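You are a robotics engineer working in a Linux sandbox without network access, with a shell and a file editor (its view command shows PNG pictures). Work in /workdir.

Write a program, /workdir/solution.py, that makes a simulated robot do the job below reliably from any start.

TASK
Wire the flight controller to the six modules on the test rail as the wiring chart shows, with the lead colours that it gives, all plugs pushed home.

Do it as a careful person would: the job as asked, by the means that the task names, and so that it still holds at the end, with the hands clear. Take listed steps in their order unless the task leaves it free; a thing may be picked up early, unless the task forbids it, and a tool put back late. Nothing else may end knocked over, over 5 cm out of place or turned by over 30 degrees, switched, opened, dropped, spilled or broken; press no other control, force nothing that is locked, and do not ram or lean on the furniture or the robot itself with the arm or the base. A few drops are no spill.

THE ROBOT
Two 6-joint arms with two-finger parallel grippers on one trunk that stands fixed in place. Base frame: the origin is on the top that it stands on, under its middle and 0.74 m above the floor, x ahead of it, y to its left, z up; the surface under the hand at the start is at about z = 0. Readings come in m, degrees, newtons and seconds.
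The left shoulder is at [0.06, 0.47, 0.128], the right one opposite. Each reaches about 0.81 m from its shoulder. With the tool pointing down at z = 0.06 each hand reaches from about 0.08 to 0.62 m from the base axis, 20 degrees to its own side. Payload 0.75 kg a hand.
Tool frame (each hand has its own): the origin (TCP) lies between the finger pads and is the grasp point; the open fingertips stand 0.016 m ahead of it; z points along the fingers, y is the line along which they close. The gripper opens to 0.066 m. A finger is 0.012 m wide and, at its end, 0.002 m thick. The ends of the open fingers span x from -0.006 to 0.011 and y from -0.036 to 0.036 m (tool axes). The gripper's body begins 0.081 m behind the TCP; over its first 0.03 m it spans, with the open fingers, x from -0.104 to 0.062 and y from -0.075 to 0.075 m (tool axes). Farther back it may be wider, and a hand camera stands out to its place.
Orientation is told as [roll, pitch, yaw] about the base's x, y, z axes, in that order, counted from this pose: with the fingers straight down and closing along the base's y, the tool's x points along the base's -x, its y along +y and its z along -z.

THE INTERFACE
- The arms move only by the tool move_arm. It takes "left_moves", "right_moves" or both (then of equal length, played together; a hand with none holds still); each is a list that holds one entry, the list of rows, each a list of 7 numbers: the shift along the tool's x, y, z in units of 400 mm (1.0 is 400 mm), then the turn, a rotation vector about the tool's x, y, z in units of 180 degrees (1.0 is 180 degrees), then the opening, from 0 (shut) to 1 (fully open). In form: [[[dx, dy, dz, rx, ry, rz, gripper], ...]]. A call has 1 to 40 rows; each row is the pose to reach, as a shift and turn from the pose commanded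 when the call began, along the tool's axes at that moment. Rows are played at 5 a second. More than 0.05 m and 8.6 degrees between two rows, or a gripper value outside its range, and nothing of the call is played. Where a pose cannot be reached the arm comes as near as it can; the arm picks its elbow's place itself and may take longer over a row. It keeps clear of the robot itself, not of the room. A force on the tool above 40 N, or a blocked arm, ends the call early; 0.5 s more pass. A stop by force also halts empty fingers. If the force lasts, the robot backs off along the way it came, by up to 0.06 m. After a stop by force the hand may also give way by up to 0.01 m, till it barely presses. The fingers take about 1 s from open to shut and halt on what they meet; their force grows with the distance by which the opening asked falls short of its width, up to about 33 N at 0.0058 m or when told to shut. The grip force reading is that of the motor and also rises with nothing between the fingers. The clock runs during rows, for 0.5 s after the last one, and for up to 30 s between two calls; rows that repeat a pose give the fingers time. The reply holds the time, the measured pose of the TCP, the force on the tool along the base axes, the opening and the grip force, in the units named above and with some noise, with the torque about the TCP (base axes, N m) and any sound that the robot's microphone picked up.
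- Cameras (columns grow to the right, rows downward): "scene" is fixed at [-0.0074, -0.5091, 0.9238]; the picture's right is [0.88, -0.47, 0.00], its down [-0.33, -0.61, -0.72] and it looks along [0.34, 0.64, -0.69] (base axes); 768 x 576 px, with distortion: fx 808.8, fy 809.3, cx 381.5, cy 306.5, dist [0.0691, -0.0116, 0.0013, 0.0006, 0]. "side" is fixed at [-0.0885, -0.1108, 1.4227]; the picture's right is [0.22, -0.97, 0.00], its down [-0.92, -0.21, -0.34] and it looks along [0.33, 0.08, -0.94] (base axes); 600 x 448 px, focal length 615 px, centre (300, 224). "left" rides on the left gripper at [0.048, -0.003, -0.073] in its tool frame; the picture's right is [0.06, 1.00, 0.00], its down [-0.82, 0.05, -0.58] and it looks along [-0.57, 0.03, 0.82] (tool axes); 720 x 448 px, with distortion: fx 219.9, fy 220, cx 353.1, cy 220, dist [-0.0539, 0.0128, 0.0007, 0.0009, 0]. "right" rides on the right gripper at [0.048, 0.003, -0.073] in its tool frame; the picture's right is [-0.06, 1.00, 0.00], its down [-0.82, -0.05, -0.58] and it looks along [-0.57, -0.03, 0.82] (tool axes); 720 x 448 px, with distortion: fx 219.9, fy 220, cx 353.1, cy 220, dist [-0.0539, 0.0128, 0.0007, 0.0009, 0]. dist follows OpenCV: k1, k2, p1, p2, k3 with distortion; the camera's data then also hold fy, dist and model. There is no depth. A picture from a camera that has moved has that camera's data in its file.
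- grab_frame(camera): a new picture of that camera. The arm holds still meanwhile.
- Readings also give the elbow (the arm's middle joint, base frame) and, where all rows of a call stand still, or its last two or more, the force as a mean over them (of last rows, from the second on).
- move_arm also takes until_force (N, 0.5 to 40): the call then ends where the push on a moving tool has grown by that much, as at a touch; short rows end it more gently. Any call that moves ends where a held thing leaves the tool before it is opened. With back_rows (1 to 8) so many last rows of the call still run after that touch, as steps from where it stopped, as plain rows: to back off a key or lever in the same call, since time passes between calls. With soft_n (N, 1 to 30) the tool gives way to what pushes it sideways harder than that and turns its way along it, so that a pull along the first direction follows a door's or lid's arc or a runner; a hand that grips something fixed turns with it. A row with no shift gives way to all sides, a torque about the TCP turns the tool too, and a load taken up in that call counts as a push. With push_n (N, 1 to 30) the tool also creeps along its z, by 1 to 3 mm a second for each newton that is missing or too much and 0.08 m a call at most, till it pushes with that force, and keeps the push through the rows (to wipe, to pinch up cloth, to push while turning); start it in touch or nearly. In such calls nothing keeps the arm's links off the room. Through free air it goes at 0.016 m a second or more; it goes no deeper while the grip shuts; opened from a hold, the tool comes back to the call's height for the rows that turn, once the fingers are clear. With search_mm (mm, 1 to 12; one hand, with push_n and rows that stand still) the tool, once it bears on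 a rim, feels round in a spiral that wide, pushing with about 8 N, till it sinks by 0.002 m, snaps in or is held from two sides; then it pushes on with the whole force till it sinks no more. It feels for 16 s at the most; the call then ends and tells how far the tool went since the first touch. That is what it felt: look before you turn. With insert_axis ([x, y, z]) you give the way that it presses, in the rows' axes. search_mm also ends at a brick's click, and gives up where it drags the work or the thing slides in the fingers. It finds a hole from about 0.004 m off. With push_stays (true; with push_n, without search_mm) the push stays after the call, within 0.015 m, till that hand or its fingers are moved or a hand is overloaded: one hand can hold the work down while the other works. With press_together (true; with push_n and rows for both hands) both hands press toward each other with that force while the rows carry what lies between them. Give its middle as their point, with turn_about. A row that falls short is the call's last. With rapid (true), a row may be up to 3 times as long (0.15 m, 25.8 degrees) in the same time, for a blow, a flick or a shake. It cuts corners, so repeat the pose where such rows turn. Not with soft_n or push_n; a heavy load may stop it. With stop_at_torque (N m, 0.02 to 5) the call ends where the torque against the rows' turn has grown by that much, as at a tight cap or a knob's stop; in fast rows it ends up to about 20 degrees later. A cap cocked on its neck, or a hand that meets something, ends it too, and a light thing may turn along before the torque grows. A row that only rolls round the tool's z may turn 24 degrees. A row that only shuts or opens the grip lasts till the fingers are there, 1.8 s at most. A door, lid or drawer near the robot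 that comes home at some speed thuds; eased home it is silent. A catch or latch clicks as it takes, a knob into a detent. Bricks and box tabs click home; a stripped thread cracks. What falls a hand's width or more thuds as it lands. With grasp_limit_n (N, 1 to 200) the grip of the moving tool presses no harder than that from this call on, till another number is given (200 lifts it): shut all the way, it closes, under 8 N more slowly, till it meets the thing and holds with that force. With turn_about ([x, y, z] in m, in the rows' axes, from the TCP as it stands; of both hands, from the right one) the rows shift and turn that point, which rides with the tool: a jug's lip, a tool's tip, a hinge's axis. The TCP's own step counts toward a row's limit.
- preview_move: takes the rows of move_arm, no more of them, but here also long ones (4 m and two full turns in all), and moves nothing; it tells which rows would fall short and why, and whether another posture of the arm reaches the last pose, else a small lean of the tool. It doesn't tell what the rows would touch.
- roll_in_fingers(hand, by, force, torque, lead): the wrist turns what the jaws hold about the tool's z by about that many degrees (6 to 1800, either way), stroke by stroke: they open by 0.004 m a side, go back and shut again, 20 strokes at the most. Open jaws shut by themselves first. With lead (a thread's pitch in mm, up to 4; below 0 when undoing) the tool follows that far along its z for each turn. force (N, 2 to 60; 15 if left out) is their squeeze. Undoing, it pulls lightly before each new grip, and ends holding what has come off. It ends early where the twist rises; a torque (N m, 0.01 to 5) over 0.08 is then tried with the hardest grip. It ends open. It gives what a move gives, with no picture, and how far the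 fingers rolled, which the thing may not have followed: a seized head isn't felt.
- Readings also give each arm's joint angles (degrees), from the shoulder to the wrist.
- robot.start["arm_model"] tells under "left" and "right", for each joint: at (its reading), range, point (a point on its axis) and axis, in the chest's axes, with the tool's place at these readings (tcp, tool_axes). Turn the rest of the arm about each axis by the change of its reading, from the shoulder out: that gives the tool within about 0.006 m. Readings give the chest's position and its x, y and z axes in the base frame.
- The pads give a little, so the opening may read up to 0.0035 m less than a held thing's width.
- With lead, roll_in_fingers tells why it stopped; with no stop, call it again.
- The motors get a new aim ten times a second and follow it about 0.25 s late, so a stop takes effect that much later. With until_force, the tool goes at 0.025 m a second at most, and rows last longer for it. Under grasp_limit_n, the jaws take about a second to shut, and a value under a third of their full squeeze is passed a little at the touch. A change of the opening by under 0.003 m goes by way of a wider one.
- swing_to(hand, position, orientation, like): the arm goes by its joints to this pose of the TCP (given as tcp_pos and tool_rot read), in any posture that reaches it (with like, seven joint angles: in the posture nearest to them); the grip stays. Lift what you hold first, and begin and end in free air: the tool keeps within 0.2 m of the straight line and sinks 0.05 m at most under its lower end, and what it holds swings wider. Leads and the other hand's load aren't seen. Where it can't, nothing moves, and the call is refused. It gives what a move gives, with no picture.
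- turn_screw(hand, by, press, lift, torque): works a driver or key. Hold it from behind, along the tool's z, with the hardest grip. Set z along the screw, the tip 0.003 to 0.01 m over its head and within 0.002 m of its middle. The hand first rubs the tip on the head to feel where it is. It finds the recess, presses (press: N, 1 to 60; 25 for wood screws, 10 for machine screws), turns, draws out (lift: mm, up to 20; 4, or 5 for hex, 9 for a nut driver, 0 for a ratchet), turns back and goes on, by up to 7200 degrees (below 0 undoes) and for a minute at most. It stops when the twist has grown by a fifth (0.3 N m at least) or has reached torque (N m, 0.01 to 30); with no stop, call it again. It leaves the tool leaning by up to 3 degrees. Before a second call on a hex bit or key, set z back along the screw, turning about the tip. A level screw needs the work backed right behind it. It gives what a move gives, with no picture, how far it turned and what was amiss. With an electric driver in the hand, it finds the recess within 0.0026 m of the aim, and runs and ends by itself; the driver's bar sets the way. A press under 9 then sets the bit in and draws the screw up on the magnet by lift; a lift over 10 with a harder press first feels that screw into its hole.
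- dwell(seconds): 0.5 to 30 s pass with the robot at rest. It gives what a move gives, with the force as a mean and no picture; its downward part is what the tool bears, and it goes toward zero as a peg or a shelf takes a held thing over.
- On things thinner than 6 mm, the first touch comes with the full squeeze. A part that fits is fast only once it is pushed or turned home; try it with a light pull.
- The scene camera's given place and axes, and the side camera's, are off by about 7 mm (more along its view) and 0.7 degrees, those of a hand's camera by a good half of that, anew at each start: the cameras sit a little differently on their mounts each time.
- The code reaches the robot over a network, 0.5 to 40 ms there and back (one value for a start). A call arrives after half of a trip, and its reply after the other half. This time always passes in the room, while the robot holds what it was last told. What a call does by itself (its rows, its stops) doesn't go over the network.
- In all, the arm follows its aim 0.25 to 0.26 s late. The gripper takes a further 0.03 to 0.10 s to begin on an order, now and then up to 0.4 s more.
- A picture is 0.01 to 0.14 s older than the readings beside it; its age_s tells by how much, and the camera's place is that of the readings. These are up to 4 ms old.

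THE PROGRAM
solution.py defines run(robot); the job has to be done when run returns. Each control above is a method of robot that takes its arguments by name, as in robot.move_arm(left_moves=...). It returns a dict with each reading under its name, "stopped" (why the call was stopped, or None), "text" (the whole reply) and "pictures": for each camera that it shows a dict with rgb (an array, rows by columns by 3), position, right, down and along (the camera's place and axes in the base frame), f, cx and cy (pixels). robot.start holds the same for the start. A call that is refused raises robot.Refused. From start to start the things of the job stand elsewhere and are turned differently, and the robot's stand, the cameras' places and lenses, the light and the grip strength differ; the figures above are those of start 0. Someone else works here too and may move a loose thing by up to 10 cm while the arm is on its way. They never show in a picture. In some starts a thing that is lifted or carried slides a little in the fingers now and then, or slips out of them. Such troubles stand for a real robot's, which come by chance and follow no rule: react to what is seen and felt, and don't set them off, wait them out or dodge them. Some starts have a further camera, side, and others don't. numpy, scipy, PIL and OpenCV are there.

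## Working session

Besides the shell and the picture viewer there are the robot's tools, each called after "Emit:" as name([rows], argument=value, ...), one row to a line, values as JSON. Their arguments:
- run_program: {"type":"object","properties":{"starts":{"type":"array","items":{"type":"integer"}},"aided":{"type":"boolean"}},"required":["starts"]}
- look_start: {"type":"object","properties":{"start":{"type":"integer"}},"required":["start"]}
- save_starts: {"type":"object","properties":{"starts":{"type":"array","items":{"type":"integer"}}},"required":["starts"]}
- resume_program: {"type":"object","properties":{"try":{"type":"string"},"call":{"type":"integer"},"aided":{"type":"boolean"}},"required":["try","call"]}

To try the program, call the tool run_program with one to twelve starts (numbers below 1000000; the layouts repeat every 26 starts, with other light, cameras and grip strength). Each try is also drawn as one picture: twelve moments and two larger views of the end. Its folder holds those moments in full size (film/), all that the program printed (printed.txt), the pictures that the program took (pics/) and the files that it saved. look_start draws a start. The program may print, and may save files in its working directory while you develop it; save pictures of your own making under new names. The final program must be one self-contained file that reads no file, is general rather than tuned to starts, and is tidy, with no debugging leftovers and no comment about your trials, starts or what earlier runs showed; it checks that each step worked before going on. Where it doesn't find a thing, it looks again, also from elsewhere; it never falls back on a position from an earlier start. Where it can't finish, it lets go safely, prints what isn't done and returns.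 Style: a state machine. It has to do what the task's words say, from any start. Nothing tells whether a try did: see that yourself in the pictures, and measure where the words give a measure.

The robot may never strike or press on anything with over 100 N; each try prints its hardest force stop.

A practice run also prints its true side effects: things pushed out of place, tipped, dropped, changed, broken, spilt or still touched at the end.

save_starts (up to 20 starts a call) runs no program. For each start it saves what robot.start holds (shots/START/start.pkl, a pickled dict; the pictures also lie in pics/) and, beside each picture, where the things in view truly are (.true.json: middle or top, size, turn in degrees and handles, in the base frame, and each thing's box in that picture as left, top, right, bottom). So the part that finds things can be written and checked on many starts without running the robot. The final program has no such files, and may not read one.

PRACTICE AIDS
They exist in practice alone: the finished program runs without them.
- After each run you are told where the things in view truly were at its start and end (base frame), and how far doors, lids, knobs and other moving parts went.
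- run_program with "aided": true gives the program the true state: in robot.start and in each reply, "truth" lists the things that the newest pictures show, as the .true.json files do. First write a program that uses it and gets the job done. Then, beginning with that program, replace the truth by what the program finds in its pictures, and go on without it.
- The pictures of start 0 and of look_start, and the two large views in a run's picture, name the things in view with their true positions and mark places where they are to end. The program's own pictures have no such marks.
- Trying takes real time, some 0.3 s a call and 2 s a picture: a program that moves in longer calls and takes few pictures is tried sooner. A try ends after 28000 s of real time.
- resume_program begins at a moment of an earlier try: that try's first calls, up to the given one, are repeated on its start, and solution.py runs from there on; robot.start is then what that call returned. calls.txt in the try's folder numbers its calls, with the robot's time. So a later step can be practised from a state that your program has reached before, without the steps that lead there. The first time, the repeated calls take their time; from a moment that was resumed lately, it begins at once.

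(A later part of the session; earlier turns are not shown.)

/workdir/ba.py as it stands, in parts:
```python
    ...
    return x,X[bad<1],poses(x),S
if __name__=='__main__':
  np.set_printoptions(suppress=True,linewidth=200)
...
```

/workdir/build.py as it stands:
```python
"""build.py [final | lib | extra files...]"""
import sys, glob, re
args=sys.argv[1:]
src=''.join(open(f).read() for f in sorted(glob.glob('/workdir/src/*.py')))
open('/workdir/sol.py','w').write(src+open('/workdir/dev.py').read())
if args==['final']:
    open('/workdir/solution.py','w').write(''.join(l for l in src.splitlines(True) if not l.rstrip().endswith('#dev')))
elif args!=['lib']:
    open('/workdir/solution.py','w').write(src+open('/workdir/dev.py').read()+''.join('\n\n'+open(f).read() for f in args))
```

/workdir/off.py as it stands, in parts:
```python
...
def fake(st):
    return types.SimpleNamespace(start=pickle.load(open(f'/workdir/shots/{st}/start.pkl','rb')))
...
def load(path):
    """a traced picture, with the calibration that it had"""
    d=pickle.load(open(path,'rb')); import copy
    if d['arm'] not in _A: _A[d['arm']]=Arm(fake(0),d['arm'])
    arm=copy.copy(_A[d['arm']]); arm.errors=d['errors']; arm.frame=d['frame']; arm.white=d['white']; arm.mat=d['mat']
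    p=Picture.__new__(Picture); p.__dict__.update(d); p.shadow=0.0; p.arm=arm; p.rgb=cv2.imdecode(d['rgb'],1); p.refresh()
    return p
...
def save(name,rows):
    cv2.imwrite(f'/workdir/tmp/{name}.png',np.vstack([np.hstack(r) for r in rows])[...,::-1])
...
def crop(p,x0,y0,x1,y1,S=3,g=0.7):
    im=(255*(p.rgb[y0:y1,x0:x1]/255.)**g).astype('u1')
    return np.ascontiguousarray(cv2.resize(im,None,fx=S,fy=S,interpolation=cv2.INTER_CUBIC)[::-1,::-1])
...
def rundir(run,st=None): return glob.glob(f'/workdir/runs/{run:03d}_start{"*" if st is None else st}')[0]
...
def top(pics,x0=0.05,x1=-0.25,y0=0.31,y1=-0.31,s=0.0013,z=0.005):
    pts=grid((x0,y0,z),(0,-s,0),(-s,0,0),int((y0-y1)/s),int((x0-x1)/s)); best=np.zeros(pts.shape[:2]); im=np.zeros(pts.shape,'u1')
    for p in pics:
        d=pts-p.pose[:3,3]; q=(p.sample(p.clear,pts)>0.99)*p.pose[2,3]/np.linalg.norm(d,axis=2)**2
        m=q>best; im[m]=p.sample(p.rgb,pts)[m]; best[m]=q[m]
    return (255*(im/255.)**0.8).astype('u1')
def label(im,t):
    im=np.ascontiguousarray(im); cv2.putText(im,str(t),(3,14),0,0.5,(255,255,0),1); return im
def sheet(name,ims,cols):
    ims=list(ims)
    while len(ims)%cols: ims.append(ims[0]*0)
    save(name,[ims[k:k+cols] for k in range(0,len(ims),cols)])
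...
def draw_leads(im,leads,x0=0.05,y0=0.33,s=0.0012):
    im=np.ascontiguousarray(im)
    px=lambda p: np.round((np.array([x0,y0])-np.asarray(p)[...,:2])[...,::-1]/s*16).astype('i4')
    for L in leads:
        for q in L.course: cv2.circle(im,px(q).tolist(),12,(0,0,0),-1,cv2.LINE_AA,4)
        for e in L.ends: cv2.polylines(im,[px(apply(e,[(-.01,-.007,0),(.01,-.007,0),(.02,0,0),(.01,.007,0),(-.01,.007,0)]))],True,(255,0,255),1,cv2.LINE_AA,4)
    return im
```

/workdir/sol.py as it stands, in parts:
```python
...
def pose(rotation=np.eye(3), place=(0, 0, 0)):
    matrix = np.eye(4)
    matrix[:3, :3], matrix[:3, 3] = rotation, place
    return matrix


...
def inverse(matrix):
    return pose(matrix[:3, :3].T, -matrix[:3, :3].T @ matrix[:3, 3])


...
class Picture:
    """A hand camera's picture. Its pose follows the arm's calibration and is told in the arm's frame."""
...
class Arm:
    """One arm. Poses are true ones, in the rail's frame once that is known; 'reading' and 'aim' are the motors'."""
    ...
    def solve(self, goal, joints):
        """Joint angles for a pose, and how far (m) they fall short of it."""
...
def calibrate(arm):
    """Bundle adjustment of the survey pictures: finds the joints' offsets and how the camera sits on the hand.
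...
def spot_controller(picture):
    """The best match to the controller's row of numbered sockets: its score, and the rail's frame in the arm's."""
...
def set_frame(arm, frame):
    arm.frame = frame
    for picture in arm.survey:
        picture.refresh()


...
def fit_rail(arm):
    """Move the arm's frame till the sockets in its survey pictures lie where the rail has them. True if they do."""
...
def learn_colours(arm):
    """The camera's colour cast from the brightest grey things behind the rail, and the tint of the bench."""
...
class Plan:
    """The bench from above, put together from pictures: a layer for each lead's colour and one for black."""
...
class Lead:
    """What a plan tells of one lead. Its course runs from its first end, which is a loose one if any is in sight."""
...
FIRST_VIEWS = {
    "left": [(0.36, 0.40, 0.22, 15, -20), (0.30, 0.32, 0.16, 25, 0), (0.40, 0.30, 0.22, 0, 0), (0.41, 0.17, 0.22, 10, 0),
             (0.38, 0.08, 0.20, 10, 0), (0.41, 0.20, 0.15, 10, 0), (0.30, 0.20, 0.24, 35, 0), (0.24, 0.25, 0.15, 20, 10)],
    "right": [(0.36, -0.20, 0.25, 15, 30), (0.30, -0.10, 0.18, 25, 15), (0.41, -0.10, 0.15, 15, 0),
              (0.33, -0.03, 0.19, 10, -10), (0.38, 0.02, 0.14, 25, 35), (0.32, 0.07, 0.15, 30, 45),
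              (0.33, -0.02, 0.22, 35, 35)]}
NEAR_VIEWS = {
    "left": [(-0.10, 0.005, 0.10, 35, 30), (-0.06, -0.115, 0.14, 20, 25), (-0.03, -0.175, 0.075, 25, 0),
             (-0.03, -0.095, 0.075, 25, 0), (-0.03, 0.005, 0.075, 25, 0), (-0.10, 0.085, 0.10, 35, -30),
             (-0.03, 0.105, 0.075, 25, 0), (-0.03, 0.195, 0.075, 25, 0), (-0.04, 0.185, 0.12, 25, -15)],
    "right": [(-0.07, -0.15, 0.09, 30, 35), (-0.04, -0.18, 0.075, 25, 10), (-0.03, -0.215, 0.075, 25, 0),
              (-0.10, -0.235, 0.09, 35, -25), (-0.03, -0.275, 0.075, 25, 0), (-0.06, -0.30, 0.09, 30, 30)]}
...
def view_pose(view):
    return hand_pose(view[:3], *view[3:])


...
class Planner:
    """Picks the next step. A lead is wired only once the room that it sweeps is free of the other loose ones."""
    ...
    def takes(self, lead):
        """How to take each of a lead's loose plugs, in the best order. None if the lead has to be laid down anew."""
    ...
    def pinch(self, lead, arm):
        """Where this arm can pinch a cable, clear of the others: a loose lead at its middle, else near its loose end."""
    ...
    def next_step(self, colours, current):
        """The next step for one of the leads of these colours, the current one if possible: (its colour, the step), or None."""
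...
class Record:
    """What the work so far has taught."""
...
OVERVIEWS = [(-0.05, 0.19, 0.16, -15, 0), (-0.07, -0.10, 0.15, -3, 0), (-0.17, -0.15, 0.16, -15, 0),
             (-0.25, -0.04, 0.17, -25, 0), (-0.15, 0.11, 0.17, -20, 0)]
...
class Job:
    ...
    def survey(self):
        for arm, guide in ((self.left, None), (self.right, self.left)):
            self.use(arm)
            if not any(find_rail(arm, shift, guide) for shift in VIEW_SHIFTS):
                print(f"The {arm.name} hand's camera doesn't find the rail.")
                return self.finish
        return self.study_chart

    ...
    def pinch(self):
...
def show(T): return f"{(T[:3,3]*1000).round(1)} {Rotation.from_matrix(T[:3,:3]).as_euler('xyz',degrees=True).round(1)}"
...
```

View /workdir/runs/029_start130/film.png

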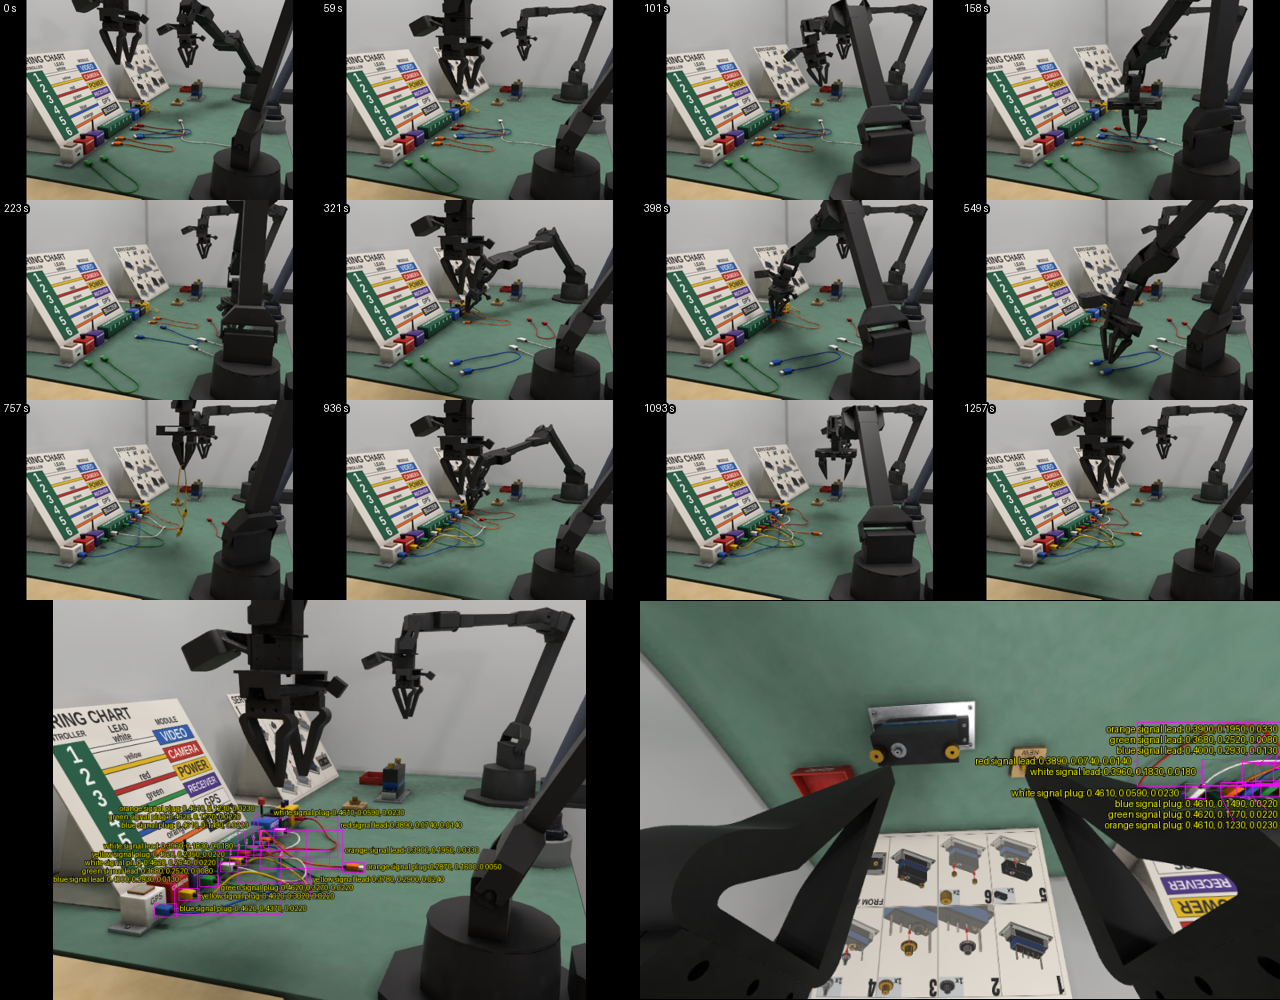

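```bash
cd /workdir; ls runs/029_start130; ls runs/029_start130/pics | wc -l; ls runs/029_start130/pics | tail -20; head -5 runs/029_start130/calls.txt | cut -c1-300; wc runs/029_start130/calls.txt; cat off.py; cat sv.py
```

```text
calls.txt
film
film.png
pics
printed.txt
solution.py
582
965_left.json
965_left.png
967_left.json
967_left.png
969_left.json
969_left.png
971_left.json
971_left.png
973_left.json
973_left.png
975_left.json
975_left.png
977_left.json
977_left.png
979_left.json
979_left.png
981_left.json
981_left.png
983_left.json
983_left.png
1 0.8 s swing_to
2 3.2 s move_arm
3 4.0 s swing_to
4 5.5 s move_arm
5 5.6 s grab_frame
  930  3720 20109 runs/029_start130/calls.txt
import os; os.environ['OFFLINE']='1'
from sol import *
import types, glob, sys, re
def fake(st):
    return types.SimpleNamespace(start=pickle.load(open(f'/workdir/shots/{st}/start.pkl','rb')))
def from_log(arm,l):
    arm.reading=pose(l['R'],l['p']); arm.joints=arm.solve(arm.reading,np.radians(l['q'])[arm.used])[0]; arm.opening=l['op']
    return Picture(arm,l['pic'])
_A={}
def load(path):
    """a traced picture, with the calibration that it had"""
    d=pickle.load(open(path,'rb')); import copy
    if d['arm'] not in _A: _A[d['arm']]=Arm(fake(0),d['arm'])
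    arm=copy.copy(_A[d['arm']]); arm.errors=d['errors']; arm.frame=d['frame']; arm.white=d['white']; arm.mat=d['mat']
    p=Picture.__new__(Picture); p.__dict__.update(d); p.shadow=0.0; p.arm=arm; p.rgb=cv2.imdecode(d['rgb'],1); p.refresh()
    return p
COL=dict(red=(255,0,0),orange=(255,130,0),yellow=(255,255,0),green=(0,255,0),blue=(0,80,255),purple=(170,0,255),white=(255,255,255),black=(0,255,255))
def classes(p):
    L=shades(p); return np.clip(sum(L[k][...,None]*np.array(COL[k]) for k in L),0,255).astype('u1')
def cal_arm(st):
    log=pickle.load(open(f'runs/005_start{st}/log.pkl','rb')); L=Arm(fake(st),'left'); c=pickle.load(open(f'tmp/cal{st}.pkl','rb')); L.errors,L.frame=c[:2]
    L.survey=[from_log(L,l) for l in log if l['arm']=='left']; learn_colours(L); return L,log
def save(name,rows):
    cv2.imwrite(f'/workdir/tmp/{name}.png',np.vstack([np.hstack(r) for r in rows])[...,::-1])
def draw(p,plug,im,col=(255,255,0),S=1,o=(0,0)):
    for sh in outlines(p,plug):
        if sh.part!='stub': cv2.polylines(im,[np.round(((sh.pixels-o+0.5)*S-0.5)*16).astype('i4')],True,col,1,cv2.LINE_AA,4)
def zoom(p,plug,S=4,w=64,h=64,cl=False,more=(),edges=None):
    c=p.project(plug[:3,3]); o=np.round(c-[w/2,h/2]).astype(int)
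    src=classes(p) if cl else (255*(p.rgb/255.)**0.7).astype('u1')
    im=cv2.resize(cv2.getRectSubPix(src,(w,h),(o[0]+(w-1)/2,o[1]+(h-1)/2)),None,fx=S,fy=S,interpolation=cv2.INTER_CUBIC)
    draw(p,plug,im,(255,0,255),S,o)
    if edges:
        for e,wt in zip(*plug_edges(p,edges,plug,2)[2:]):
            if wt>0.1: cv2.circle(im,tuple(np.round(((e-o+0.5)*S-0.5)*16).astype(int).tolist()),16,(0,int(255*wt),0),-1,cv2.LINE_AA,4)
    for m in more: draw(p,m,im,(0,255,255),S,o)
    return np.ascontiguousarray(im[::-1,::-1])
def show(T): return f"{(T[:3,3]*1000).round(1)} {Rotation.from_matrix(T[:3,:3]).as_euler('xyz',degrees=True).round(1)}"
def crop(p,x0,y0,x1,y1,S=3,g=0.7):
    im=(255*(p.rgb[y0:y1,x0:x1]/255.)**g).astype('u1')
    return np.ascontiguousarray(cv2.resize(im,None,fx=S,fy=S,interpolation=cv2.INTER_CUBIC)[::-1,::-1])
def pks(run): return sorted(glob.glob(f'/workdir/runs/{run:03d}_*/pk/*.pkl'))
def rundir(run,st=None): return glob.glob(f'/workdir/runs/{run:03d}_start{"*" if st is None else st}')[0]
def pk(run,st,n): return load(f'{rundir(run,st)}/pk/{n:04d}.pkl')
def states(run,st):
    return [(l.split()[1],int(l.split()[3]),float(l.split()[5])) for l in open(rundir(run,st)+'/log.txt') if l.startswith('==')]
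def pics_after(run,st,call,n):
    fs=[f for f in sorted(glob.glob(rundir(run,st)+'/pk/*.pkl')) if int(f[-8:-4])>call][:n]
    return [load(f) for f in fs]
def top(pics,x0=0.05,x1=-0.25,y0=0.31,y1=-0.31,s=0.0013,z=0.005):
    pts=grid((x0,y0,z),(0,-s,0),(-s,0,0),int((y0-y1)/s),int((x0-x1)/s)); best=np.zeros(pts.shape[:2]); im=np.zeros(pts.shape,'u1')
    for p in pics:
        d=pts-p.pose[:3,3]; q=(p.sample(p.clear,pts)>0.99)*p.pose[2,3]/np.linalg.norm(d,axis=2)**2
        m=q>best; im[m]=p.sample(p.rgb,pts)[m]; best[m]=q[m]
    return (255*(im/255.)**0.8).astype('u1')
def label(im,t):
    im=np.ascontiguousarray(im); cv2.putText(im,str(t),(3,14),0,0.5,(255,255,0),1); return im
def sheet(name,ims,cols):
    ims=list(ims)
    while len(ims)%cols: ims.append(ims[0]*0)
    save(name,[ims[k:k+cols] for k in range(0,len(ims),cols)])
WIRING=dict(white=(0,9),yellow=(1,7),red=(2,11),green=(3,8),blue=(4,6),orange=(5,10))
def draw_leads(im,leads,x0=0.05,y0=0.33,s=0.0012):
    im=np.ascontiguousarray(im)
    px=lambda p: np.round((np.array([x0,y0])-np.asarray(p)[...,:2])[...,::-1]/s*16).astype('i4')
    for L in leads:
        for q in L.course: cv2.circle(im,px(q).tolist(),12,(0,0,0),-1,cv2.LINE_AA,4)
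        for e in L.ends: cv2.polylines(im,[px(apply(e,[(-.01,-.007,0),(.01,-.007,0),(.02,0,0),(.01,.007,0),(-.01,.007,0)]))],True,(255,0,255),1,cv2.LINE_AA,4)
    return im
"""sv.py RUN ST [first last | list]: bird's-eye of scans with the step"""
from off import *
run,st=int(sys.argv[1]),int(sys.argv[2]); d=rundir(run,st)
scans=[c for n,c,t in states(run,st) if n=='scan']
if len(sys.argv)>3:
    scans=[c for c in scans if (int(sys.argv[3].split('-')[0])<=c<=int(sys.argv[3].split('-')[1]) if '-' in sys.argv[3] else str(c) in sys.argv[3].split(','))]
S=0.0019 if len(scans)>6 else 0.0012; steps=sorted(glob.glob(d+'/steps/*.pkl')); ims=[]
allscans=[c for n,c,t in states(run,st) if n=='scan']+[1e9]
for c in scans[:24]:
    nxt=min(x for x in allscans if x>c); mine=[f for f in steps if c<int(f[-8:-4])<nxt]
    if not mine: continue
    s=pickle.load(open(mine[-1],'rb')); x0,y0=0.03,0.35
    im=np.ascontiguousarray(top(pics_after(run,st,c,5),x0=x0,x1=-0.43,y0=y0,y1=-0.35,s=S))
    px=lambda p: np.round((np.array([x0,y0])-np.asarray(p)[...,:2])[...,::-1]/S*16).astype('i4')
    for col,course,ends in s['leads']:
        for q in course[::3]: cv2.circle(im,px(q).tolist(),10,(0,0,0),-1,cv2.LINE_AA,4)
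        for e in ends:
            if e[2,3]<0.018: cv2.polylines(im,[px(apply(e,[(-.012,-.009,0),(.012,-.009,0),(.022,0,0),(.012,.009,0),(-.012,.009,0)]))],True,(255,0,255),1,cv2.LINE_AA,4)
    m=s.get('marks',[])
    if len(m): cv2.circle(im,px(m[0]).tolist(),int(16*0.014/S),(0,255,255),1,cv2.LINE_AA,4); cv2.line(im,px(m[-2]).tolist(),px(m[-1]).tolist(),(0,255,255),1,cv2.LINE_AA,4)
    cv2.putText(im,f"{c} {s['text']}",(3,im.shape[0]-6),0,0.45,(255,255,0),1); ims.append(im)
sheet('a',ims,4 if len(scans)>6 else 2 if len(ims)<5 else 3)
```

```bash
cd /workdir; ls runs/029_start130/film; ls runs/029_start130/pics | grep png | tr '\n' ' ' | cut -c1-3000 | tail -c 1500; echo; cat runs/029_start130/pics/983_left.json; echo; awk '{print $1,$2,$4}' runs/029_start130/calls.txt | sed -n '640,790p' | tr '\n' ';' | sed 's/move_arm/m/g; s/grab_frame/G/g; s/swing_to/S/g'
```

```text
00_0s.png
01_59s.png
02_101s.png
03_158s.png
04_223s.png
05_321s.png
06_398s.png
07_549s.png
08_757s.png
09_936s.png
10_1093s.png
11_1257s.png
 447_left.png 449_left.png 451_left.png 459_left.png 462_left.png 488_left.png 490_left.png 492_left.png 494_left.png 496_left.png 499_left.png 501_left.png 509_left.png 512_left.png 525_left.png 527_left.png 529_left.png 531_left.png 534_left.png 536_left.png 538_left.png 546_left.png 549_left.png 557_left.png 571_left.png 573_left.png 575_left.png 577_left.png 579_left.png 581_left.png 595_left.png 597_left.png 599_left.png 601_left.png 603_left.png 605_left.png 607_left.png 614_left.png 617_left.png 631_left.png 633_left.png 635_left.png 637_left.png 639_left.png 641_left.png 643_left.png 652_left.png 656_left.png 669_left.png 671_left.png 673_left.png 675_left.png 677_left.png 679_left.png 693_left.png 695_left.png 697_left.png 699_left.png 701_left.png 704_right.png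 706_right.png 713_right.png 716_right.png 731_left.png 733_left.png 735_left.png 737_left.png 739_left.png 741_left.png 743_left.png 752_left.png 755_left.png 768_left.png 771_left.png 773_left.png 775_left.png 777_left.png 779_left.png 781_left.png 783_left.png 785_left.png 787_left.png 789_left.png 792_left.png 794_left.png 796_left.png 798_left.png 800_left.png 802_left.png 804_left.png 806_left.png 808_left.png 810_left.png 812_left.png 814_left.png 816_left.png 818_left.png 820_left.png 822_left.png 825_left.png 827_left.png 829_left.png 832_left.png 834_left.png 836_left.png 838_left.png 840_left.png 842_left.png 844_left.png 846_left.png 848_left.png 850_left.png 852_left.png 854_left.png 856_left.png

{"position": [0.3614, 0.0359, 0.1155], "right": [0.2322, 0.9726, 0.0071], "down": [0.4388, -0.1113, 0.8916], "along": [0.8681, -0.204, -0.4527], "f": 219.9, "cx": 353.1, "cy": 220.0, "fy": 220.0, "dist": [-0.0539, 0.0128, 0.0007, 0.0009, 0], "model": "radial", "age_s": 0.028}
640 890.3 m;641 891.6 m;642 892.6 m;643 896.2 m;644 896.2 G;645 898.4 m;646 898.4 G;647 899.8 m;648 899.8 G;649 901.2 m;650 901.2 G;651 902.8 m;652 902.8 G;653 906.9 m;654 909.9 m;655 909.9 G;656 911.5 m;657 911.5 G;658 912.7 m;659 913.7 m;660 914.6 m;661 915.6 m;662 917.3 m;663 918.9 m;664 918.9 G;665 921.1 m;666 922.2 m;667 922.3 G;668 923.6 m;669 924.4 m;670 925.4 m;671 926.1 m;672 926.9 m;673 927.6 m;674 933.2 m;675 934.0 S;676 935.5 m;677 936.9 m;678 937.9 m;679 940.0 m;680 941.5 m;681 941.6 G;682 943.8 m;683 943.8 G;684 945.2 m;685 945.2 G;686 946.6 m;687 946.6 G;688 948.2 m;689 948.2 G;690 953.4 m;691 953.4 G;692 955.0 m;693 955.1 G;694 956.4 m;695 957.4 m;696 958.1 m;697 958.9 m;698 959.7 m;699 960.4 m;700 962.2 m;701 963.5 m;702 963.6 G;703 966.5 m;704 967.7 m;705 967.7 G;706 969.1 m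;707 970.0 m;708 970.8 m;709 971.5 m;710 972.3 m;711 973.0 m;712 977.7 m;713 978.5 S;714 980.0 m;715 981.3 m;716 982.3 m;717 984.1 m;718 984.1 G;719 985.2 m;720 985.3 G;721 986.5 m;722 986.5 G;723 987.7 m;724 987.7 G;725 988.7 m;726 988.7 G;727 989.7 m;728 989.7 G;729 990.7 m;730 990.7 G;731 991.7 m;732 991.7 G;733 992.7 m;734 992.7 G;735 993.9 m;736 993.9 G;737 995.3 m;738 995.3 G;739 998.5 m;740 1000.8 m;741 1000.8 G;742 1003.0 m;743 1003.0 G;744 1004.4 m;745 1004.5 G;746 1005.9 m;747 1006.0 G;748 1007.5 m;749 1007.5 G;750 1010.4 m;751 1010.4 G;752 1011.6 m;753 1011.6 G;754 1012.8 m;755 1012.8 G;756 1014.0 m;757 1014.0 G;758 1015.0 m;759 1015.0 G;760 1016.0 m;761 1016.0 G;762 1017.0 m;763 1017.0 G;764 1018.0 m;765 1018.0 G;766 1019.0 m;767 1019.0 G;768 1020.2 m;769 1020.2 G;770 1021.6 m;771 1021.6 G;772 1028.2 m;773 1031.2 m;774 1031.2 G;775 1032.8 m;776 1032.8 G;777 1035.6 m;778 1035.6 G;779 1037.8 m;780 1037.8 G;781 1045.8 m;782 1045.9 G;783 1048.1 m;784 1048.1 G;785 1049.5 m;786 1049.5 G;787 1050.9 m;788 1050.9 G;789 1052.5 m;790 1052.5 G;
```

```bash
cd /workdir; python3 build.py lib; cat > fin.py <<'EOF'
"""replay a final-build try from its pics/ folder"""
from off import *
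import json
_S=fake(0)
def mount(arm):
    d=_S.start['pictures'][arm.name]; return inverse(arm.reading0)@Picture(arm,d).read_pose
class Try:
    def __init__(s,run,st):
        s.dir=rundir(run,st); s.files={int(os.path.basename(f).split('_')[0]):f for f in glob.glob(s.dir+'/pics/*.png') if not os.path.basename(f).startswith('000')}
        s.nums=sorted(s.files); s.calls=[(int(l.split()[0]),float(l.split()[1])) for l in open(s.dir+'/calls.txt') if 'grab_frame' in l]
        s.arms={n:Arm(_S,n) for n in ('left','right')}
        for a in s.arms.values(): a.reading0=a.reading; a.mount=mount(a); a.j0=a.joints
        c=f'/workdir/tmp/fin_{run}_{st}.pkl'
        if os.path.exists(c):
            for n,v in pickle.load(open(c,'rb')).items(): s.arms[n].__dict__.update(v)
            return
        for n,k in (('left',0),('right',None)):
            a=s.arms[n]; mine=[x for x in s.nums if n in s.files[x][-10:]]
            first=len(FIRST_VIEWS[n]); a.survey=[s.pic(x) for x in mine[:first]]; assert calibrate(a)
            if n=='left': set_frame(a,inverse(max((spot_controller(p) for p in a.survey[-3:]),key=lambda f:f[0])[1]))
            else: set_frame(a,s.arms['left'].frame)
            a.survey+=[s.pic(x) for x in mine[first:first+len(NEAR_VIEWS[n])]]; assert calibrate(a) and fit_rail(a); learn_colours(a); a.survey=[]
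        pickle.dump({n:{k:getattr(a,k) for k in ('errors','frame','white','mat')} for n,a in s.arms.items()},open(c,'wb'))
    def time(s,n): return s.calls[s.nums.index(n)]
    def pic(s,n,opening=0.066):
        f=s.files[n]; a=s.arms['left' if 'left' in f[-10:] else 'right']; d=json.load(open(f[:-3]+'json')); d['rgb']=cv2.imread(f)[...,::-1]
        u,_,v=np.linalg.svd(np.stack([d['right'],d['down'],d['along']],1)); a.reading=pose(u@v,d['position'])@inverse(a.mount)
        a.joints=a.solve(a.reading,a.j0)[0]; a.opening=opening
        return Picture(a,d)
    def scans(s):
        out=[]
        for i,n in enumerate(s.nums):
            d=json.load(open(s.files[n][:-3]+'json'))
            if 'left' in s.files[n][-10:] and i>25:
                t=s.pic(n).tool
                if np.linalg.norm(t[:3,3]-OVERVIEWS[0][:3])<0.02 and abs(t[:3,2]@view_pose(OVERVIEWS[0])[:3,2])>0.995: out.append(s.nums[i:i+5])
        return out
if __name__=='__main__':
    T=Try(int(sys.argv[1]),int(sys.argv[2])); sc=T.scans(); print(len(T.nums),len(T.calls),[x[0] for x in sc])
    if len(sys.argv)>3: sc=[x for x in sc if int(sys.argv[3].split('-')[0])<=x[0]<=int(sys.argv[3].split('-')[1])]
    S=0.0019 if len(sc)>6 else 0.0012
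    sheet('a',[label(top([T.pic(n) for n in x],x0=0.08,x1=-0.43,y0=0.35,y1=-0.35,s=S),f'{x[0]} {T.time(x[0])}') for x in sc[:24]],4 if len(sc)>6 else 2 if len(sc)<5 else 3)
EOF
./py fin.py 29 130 0-800
```

```text
calibrate left 8 pics 1487 obs med 0.148 dq [ 0.   -0.11  0.23 -1.46 -2.05  3.72  0.25  0.14 -0.09] [ 0.9 -5.   3.4]
calibrate left 17 pics 3206 obs med 0.210 dq [-0.   -0.05  0.23 -1.44 -2.12  3.71  0.3   0.22 -0.03] [ 0.2 -4.   4.1]
rail left 151 seen 49 near 49 good rms [0.35 0.48] frame [ 0.4798  0.1972  0.0014 -0.0007 -0.0028  0.0077]
colours [1.05314   1.0016208 0.945283 ] (-0.06649083+0.02810577j)
calibrate right 7 pics 646 obs med 0.132 dq [ 0.   -0.08  0.04 -0.59  1.53 -2.51  0.16 -0.16 -0.21] [-2.7  0.4  1. ]
calibrate right 13 pics 1680 obs med 0.151 dq [ 0.    0.05  0.04 -0.54  1.51 -2.58  0.2  -0.11 -0.18] [-2.5 -0.3  2.2]
rail right 60 seen 24 near 24 good rms [0.27 0.31] frame [ 0.4673  0.1902  0.0029  0.0028 -0.0026  0.0004]
colours [1.066474  1.0038023 0.9287926] (-0.06794295+0.029422922j)
287 287 [78, 106, 133, 160, 186, 251, 288, 312, 349, 400, 438, 488, 525, 571, 595, 631, 669, 693, 731, 792, 834, 852, 871, 889, 908, 926, 944]
```

View /workdir/tmp/a.png

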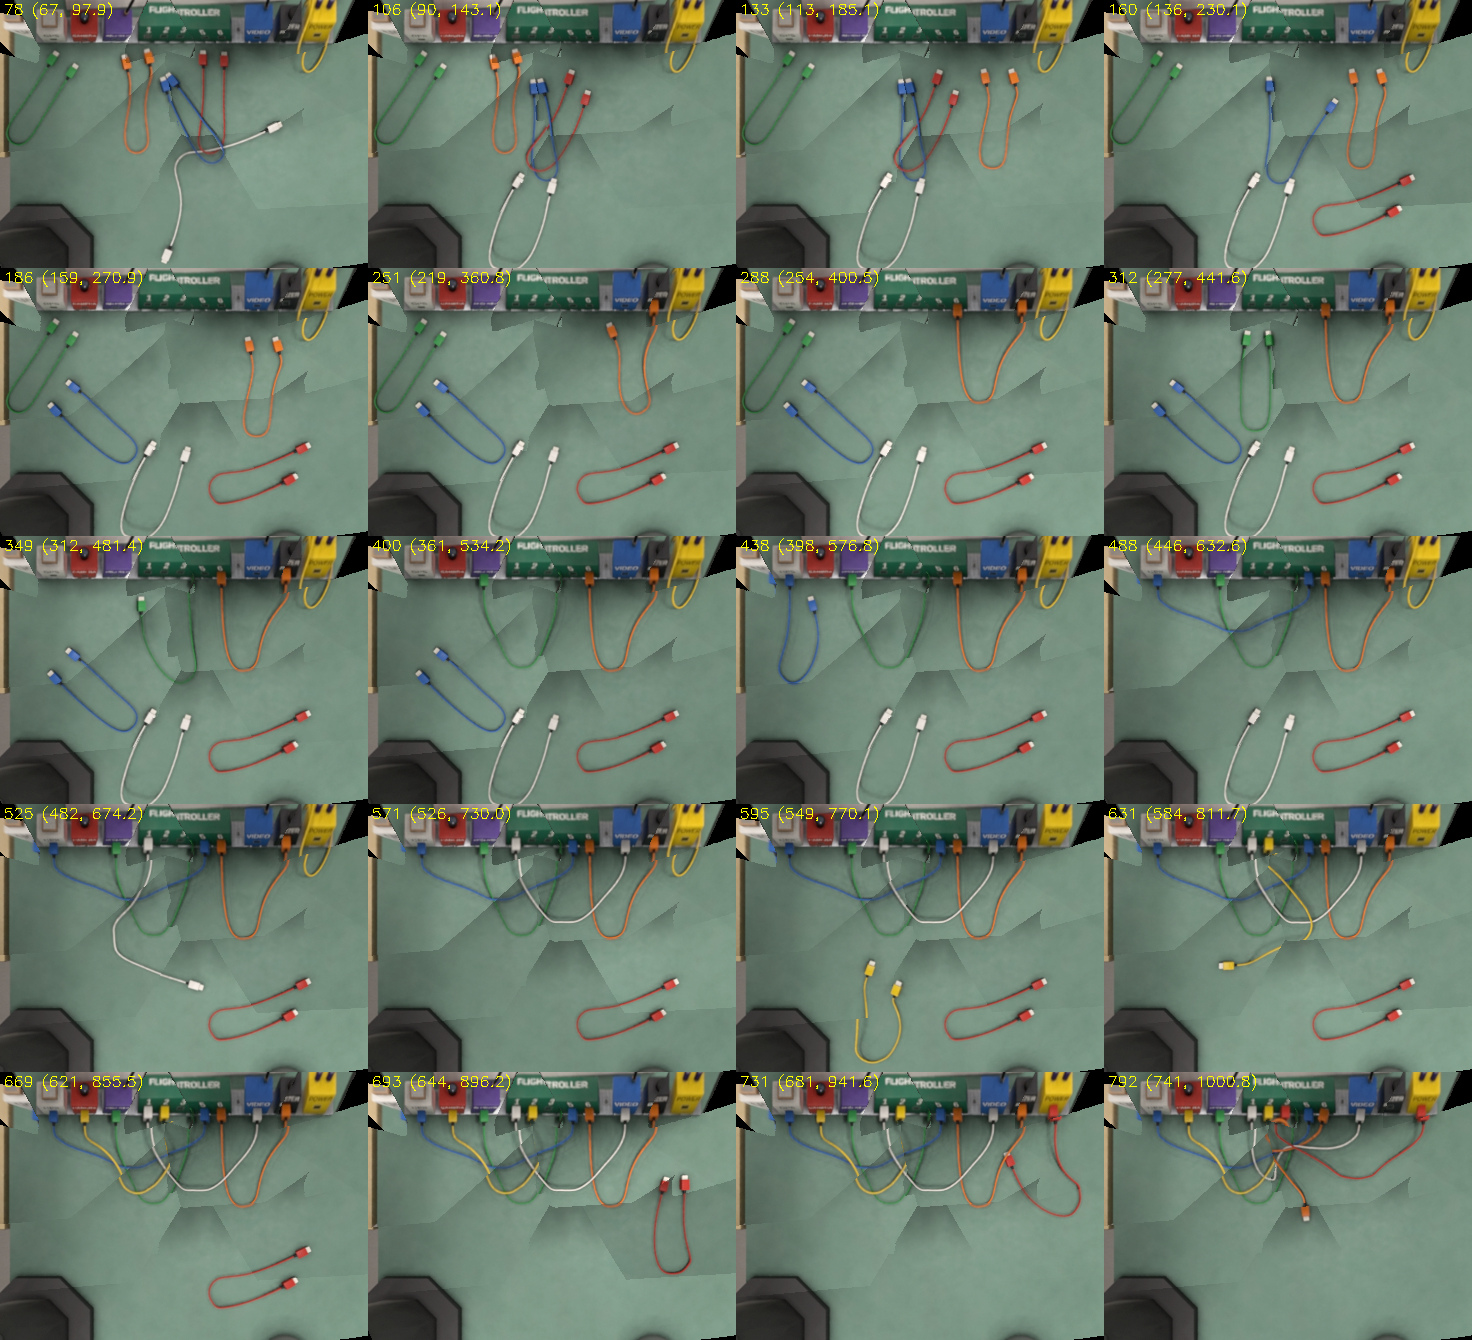

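```bash
cd /workdir; cat > tmp/v1.py <<'EOF'
from fin import *
T=Try(29,130)
ims=[]
for n,op in ((741,0.024),(743,0.024),(752,0.013),(755,0.013),(768,0.022),(781,0.066)):
    p=T.pic(n,op); ims.append(label(crop(p,200,100,520,380,S=1.5 if 0 else 2),n))
sheet('a',ims,3)
EOF
./py tmp/v1.py
```

```text
(no output)
```

View /workdir/tmp/a.png

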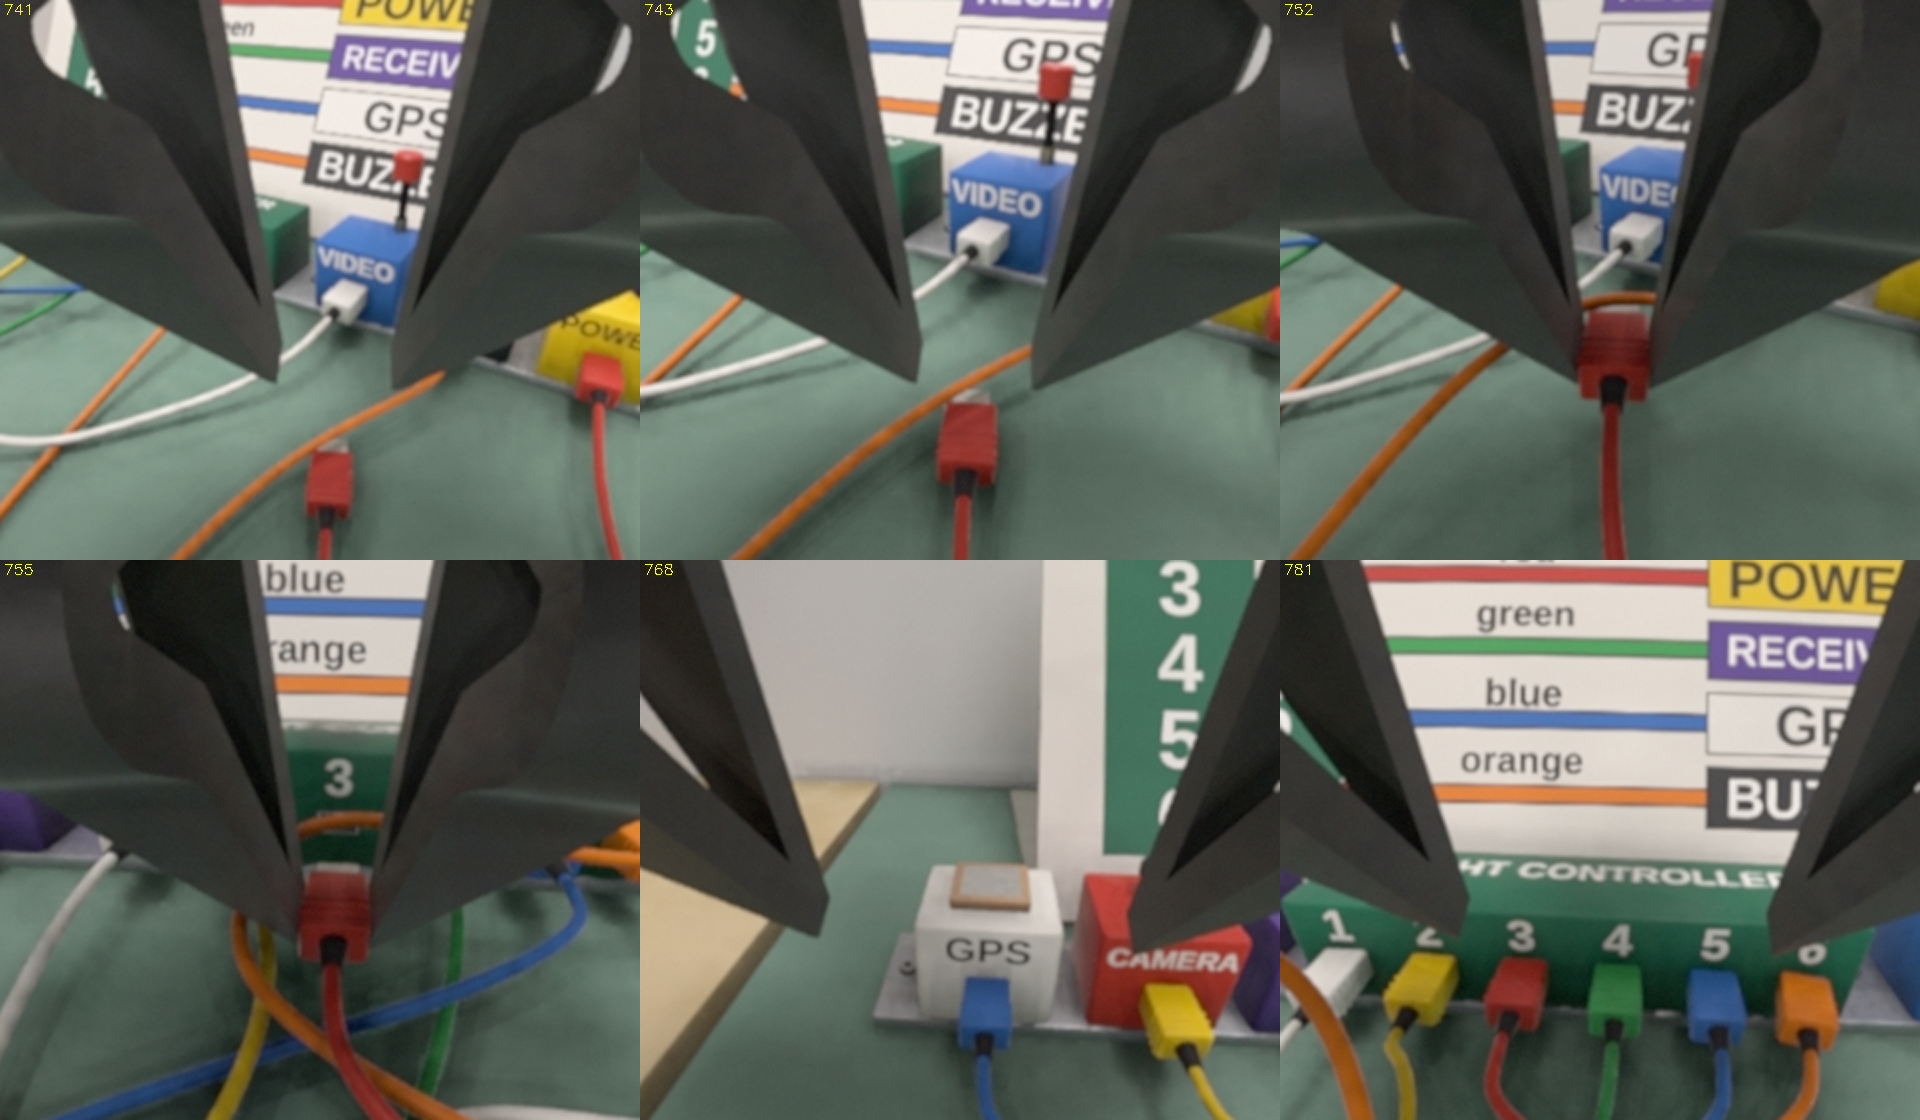

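```bash
cd /workdir; cat > tmp/v2.py <<'EOF'
from fin import *
T=Try(29,130); arms=(T.arms['left'],T.arms['right'])
for a in arms: a.joints=a.j0
pics=[T.pic(n) for n in (792,794,796,798,800)]
home=set(range(12))-{10}
plan=Plan(pics,0.0); leads=[Lead(plan,c,s,home) for c,s in WIRING.items()]
P=Planner(arms,leads,Record())
o=[l for l in leads if l.colour=='orange'][0]
print([show(p) for p in o.plugs],len(o.course),o.showing.round(1))
print(P.takes(o),[P.pinch(o,a) for a in arms])
print(P.next_step(list(WIRING),None))
im=draw_leads(top(pics,x0=0.05,x1=-0.25,y0=0.33,y1=-0.33,s=0.0006),leads,s=0.0006)
save('a',[[im]])
sheet('b',[label(crop(p,100,40,620,420,S=1.5 if 0 else 1),i) for i,p in enumerate(pics+[T.pic(785)])],3)
EOF
./py tmp/v2.py
```

```text
course white 0.86 0.82
course yellow 0.73 0.64
course red 0.77 0.77
course green 0.77 0.75
course blue 0.75 0.75
plugs orange [-184.7  -32.1    4.9] [   0.6    0.3 -173.6] 0.85;
course orange 0.17 -0.14
['[-184.7  -32.1    4.9] [   0.6    0.3 -173.6]'] 58 [0.9 1.  1.  1.  1.  1.  1.  0.9 1.  0.9 0.9 0.9 0.9 0.9 0.9 0.9 0.9 0.9 0.9 0.5 0.5 0.4 0.4 0.3 0.4 0.  0.  0.3 0.3 0.4 0.4 0.3 0.3 0.3 0.3 0.4 0.3 0.9 0.9 0.8 0.8 0.9 0.6 0.6 0.6 0.1 0.  0.  0.
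 0.  0.  0.  0.  1.  0.6 0.5 0.8 0.7]
None [Pinch(cost=np.float64(0.0), place=array([-0.14130709, -0.01699077]), tilt=0, yaw=np.float64(36.406258679220464), heading=np.float64(-143.59374132077954), hang=np.float64(0.064), tips=array([-0.16784832, -0.03017547])), None]
options
options
None
```

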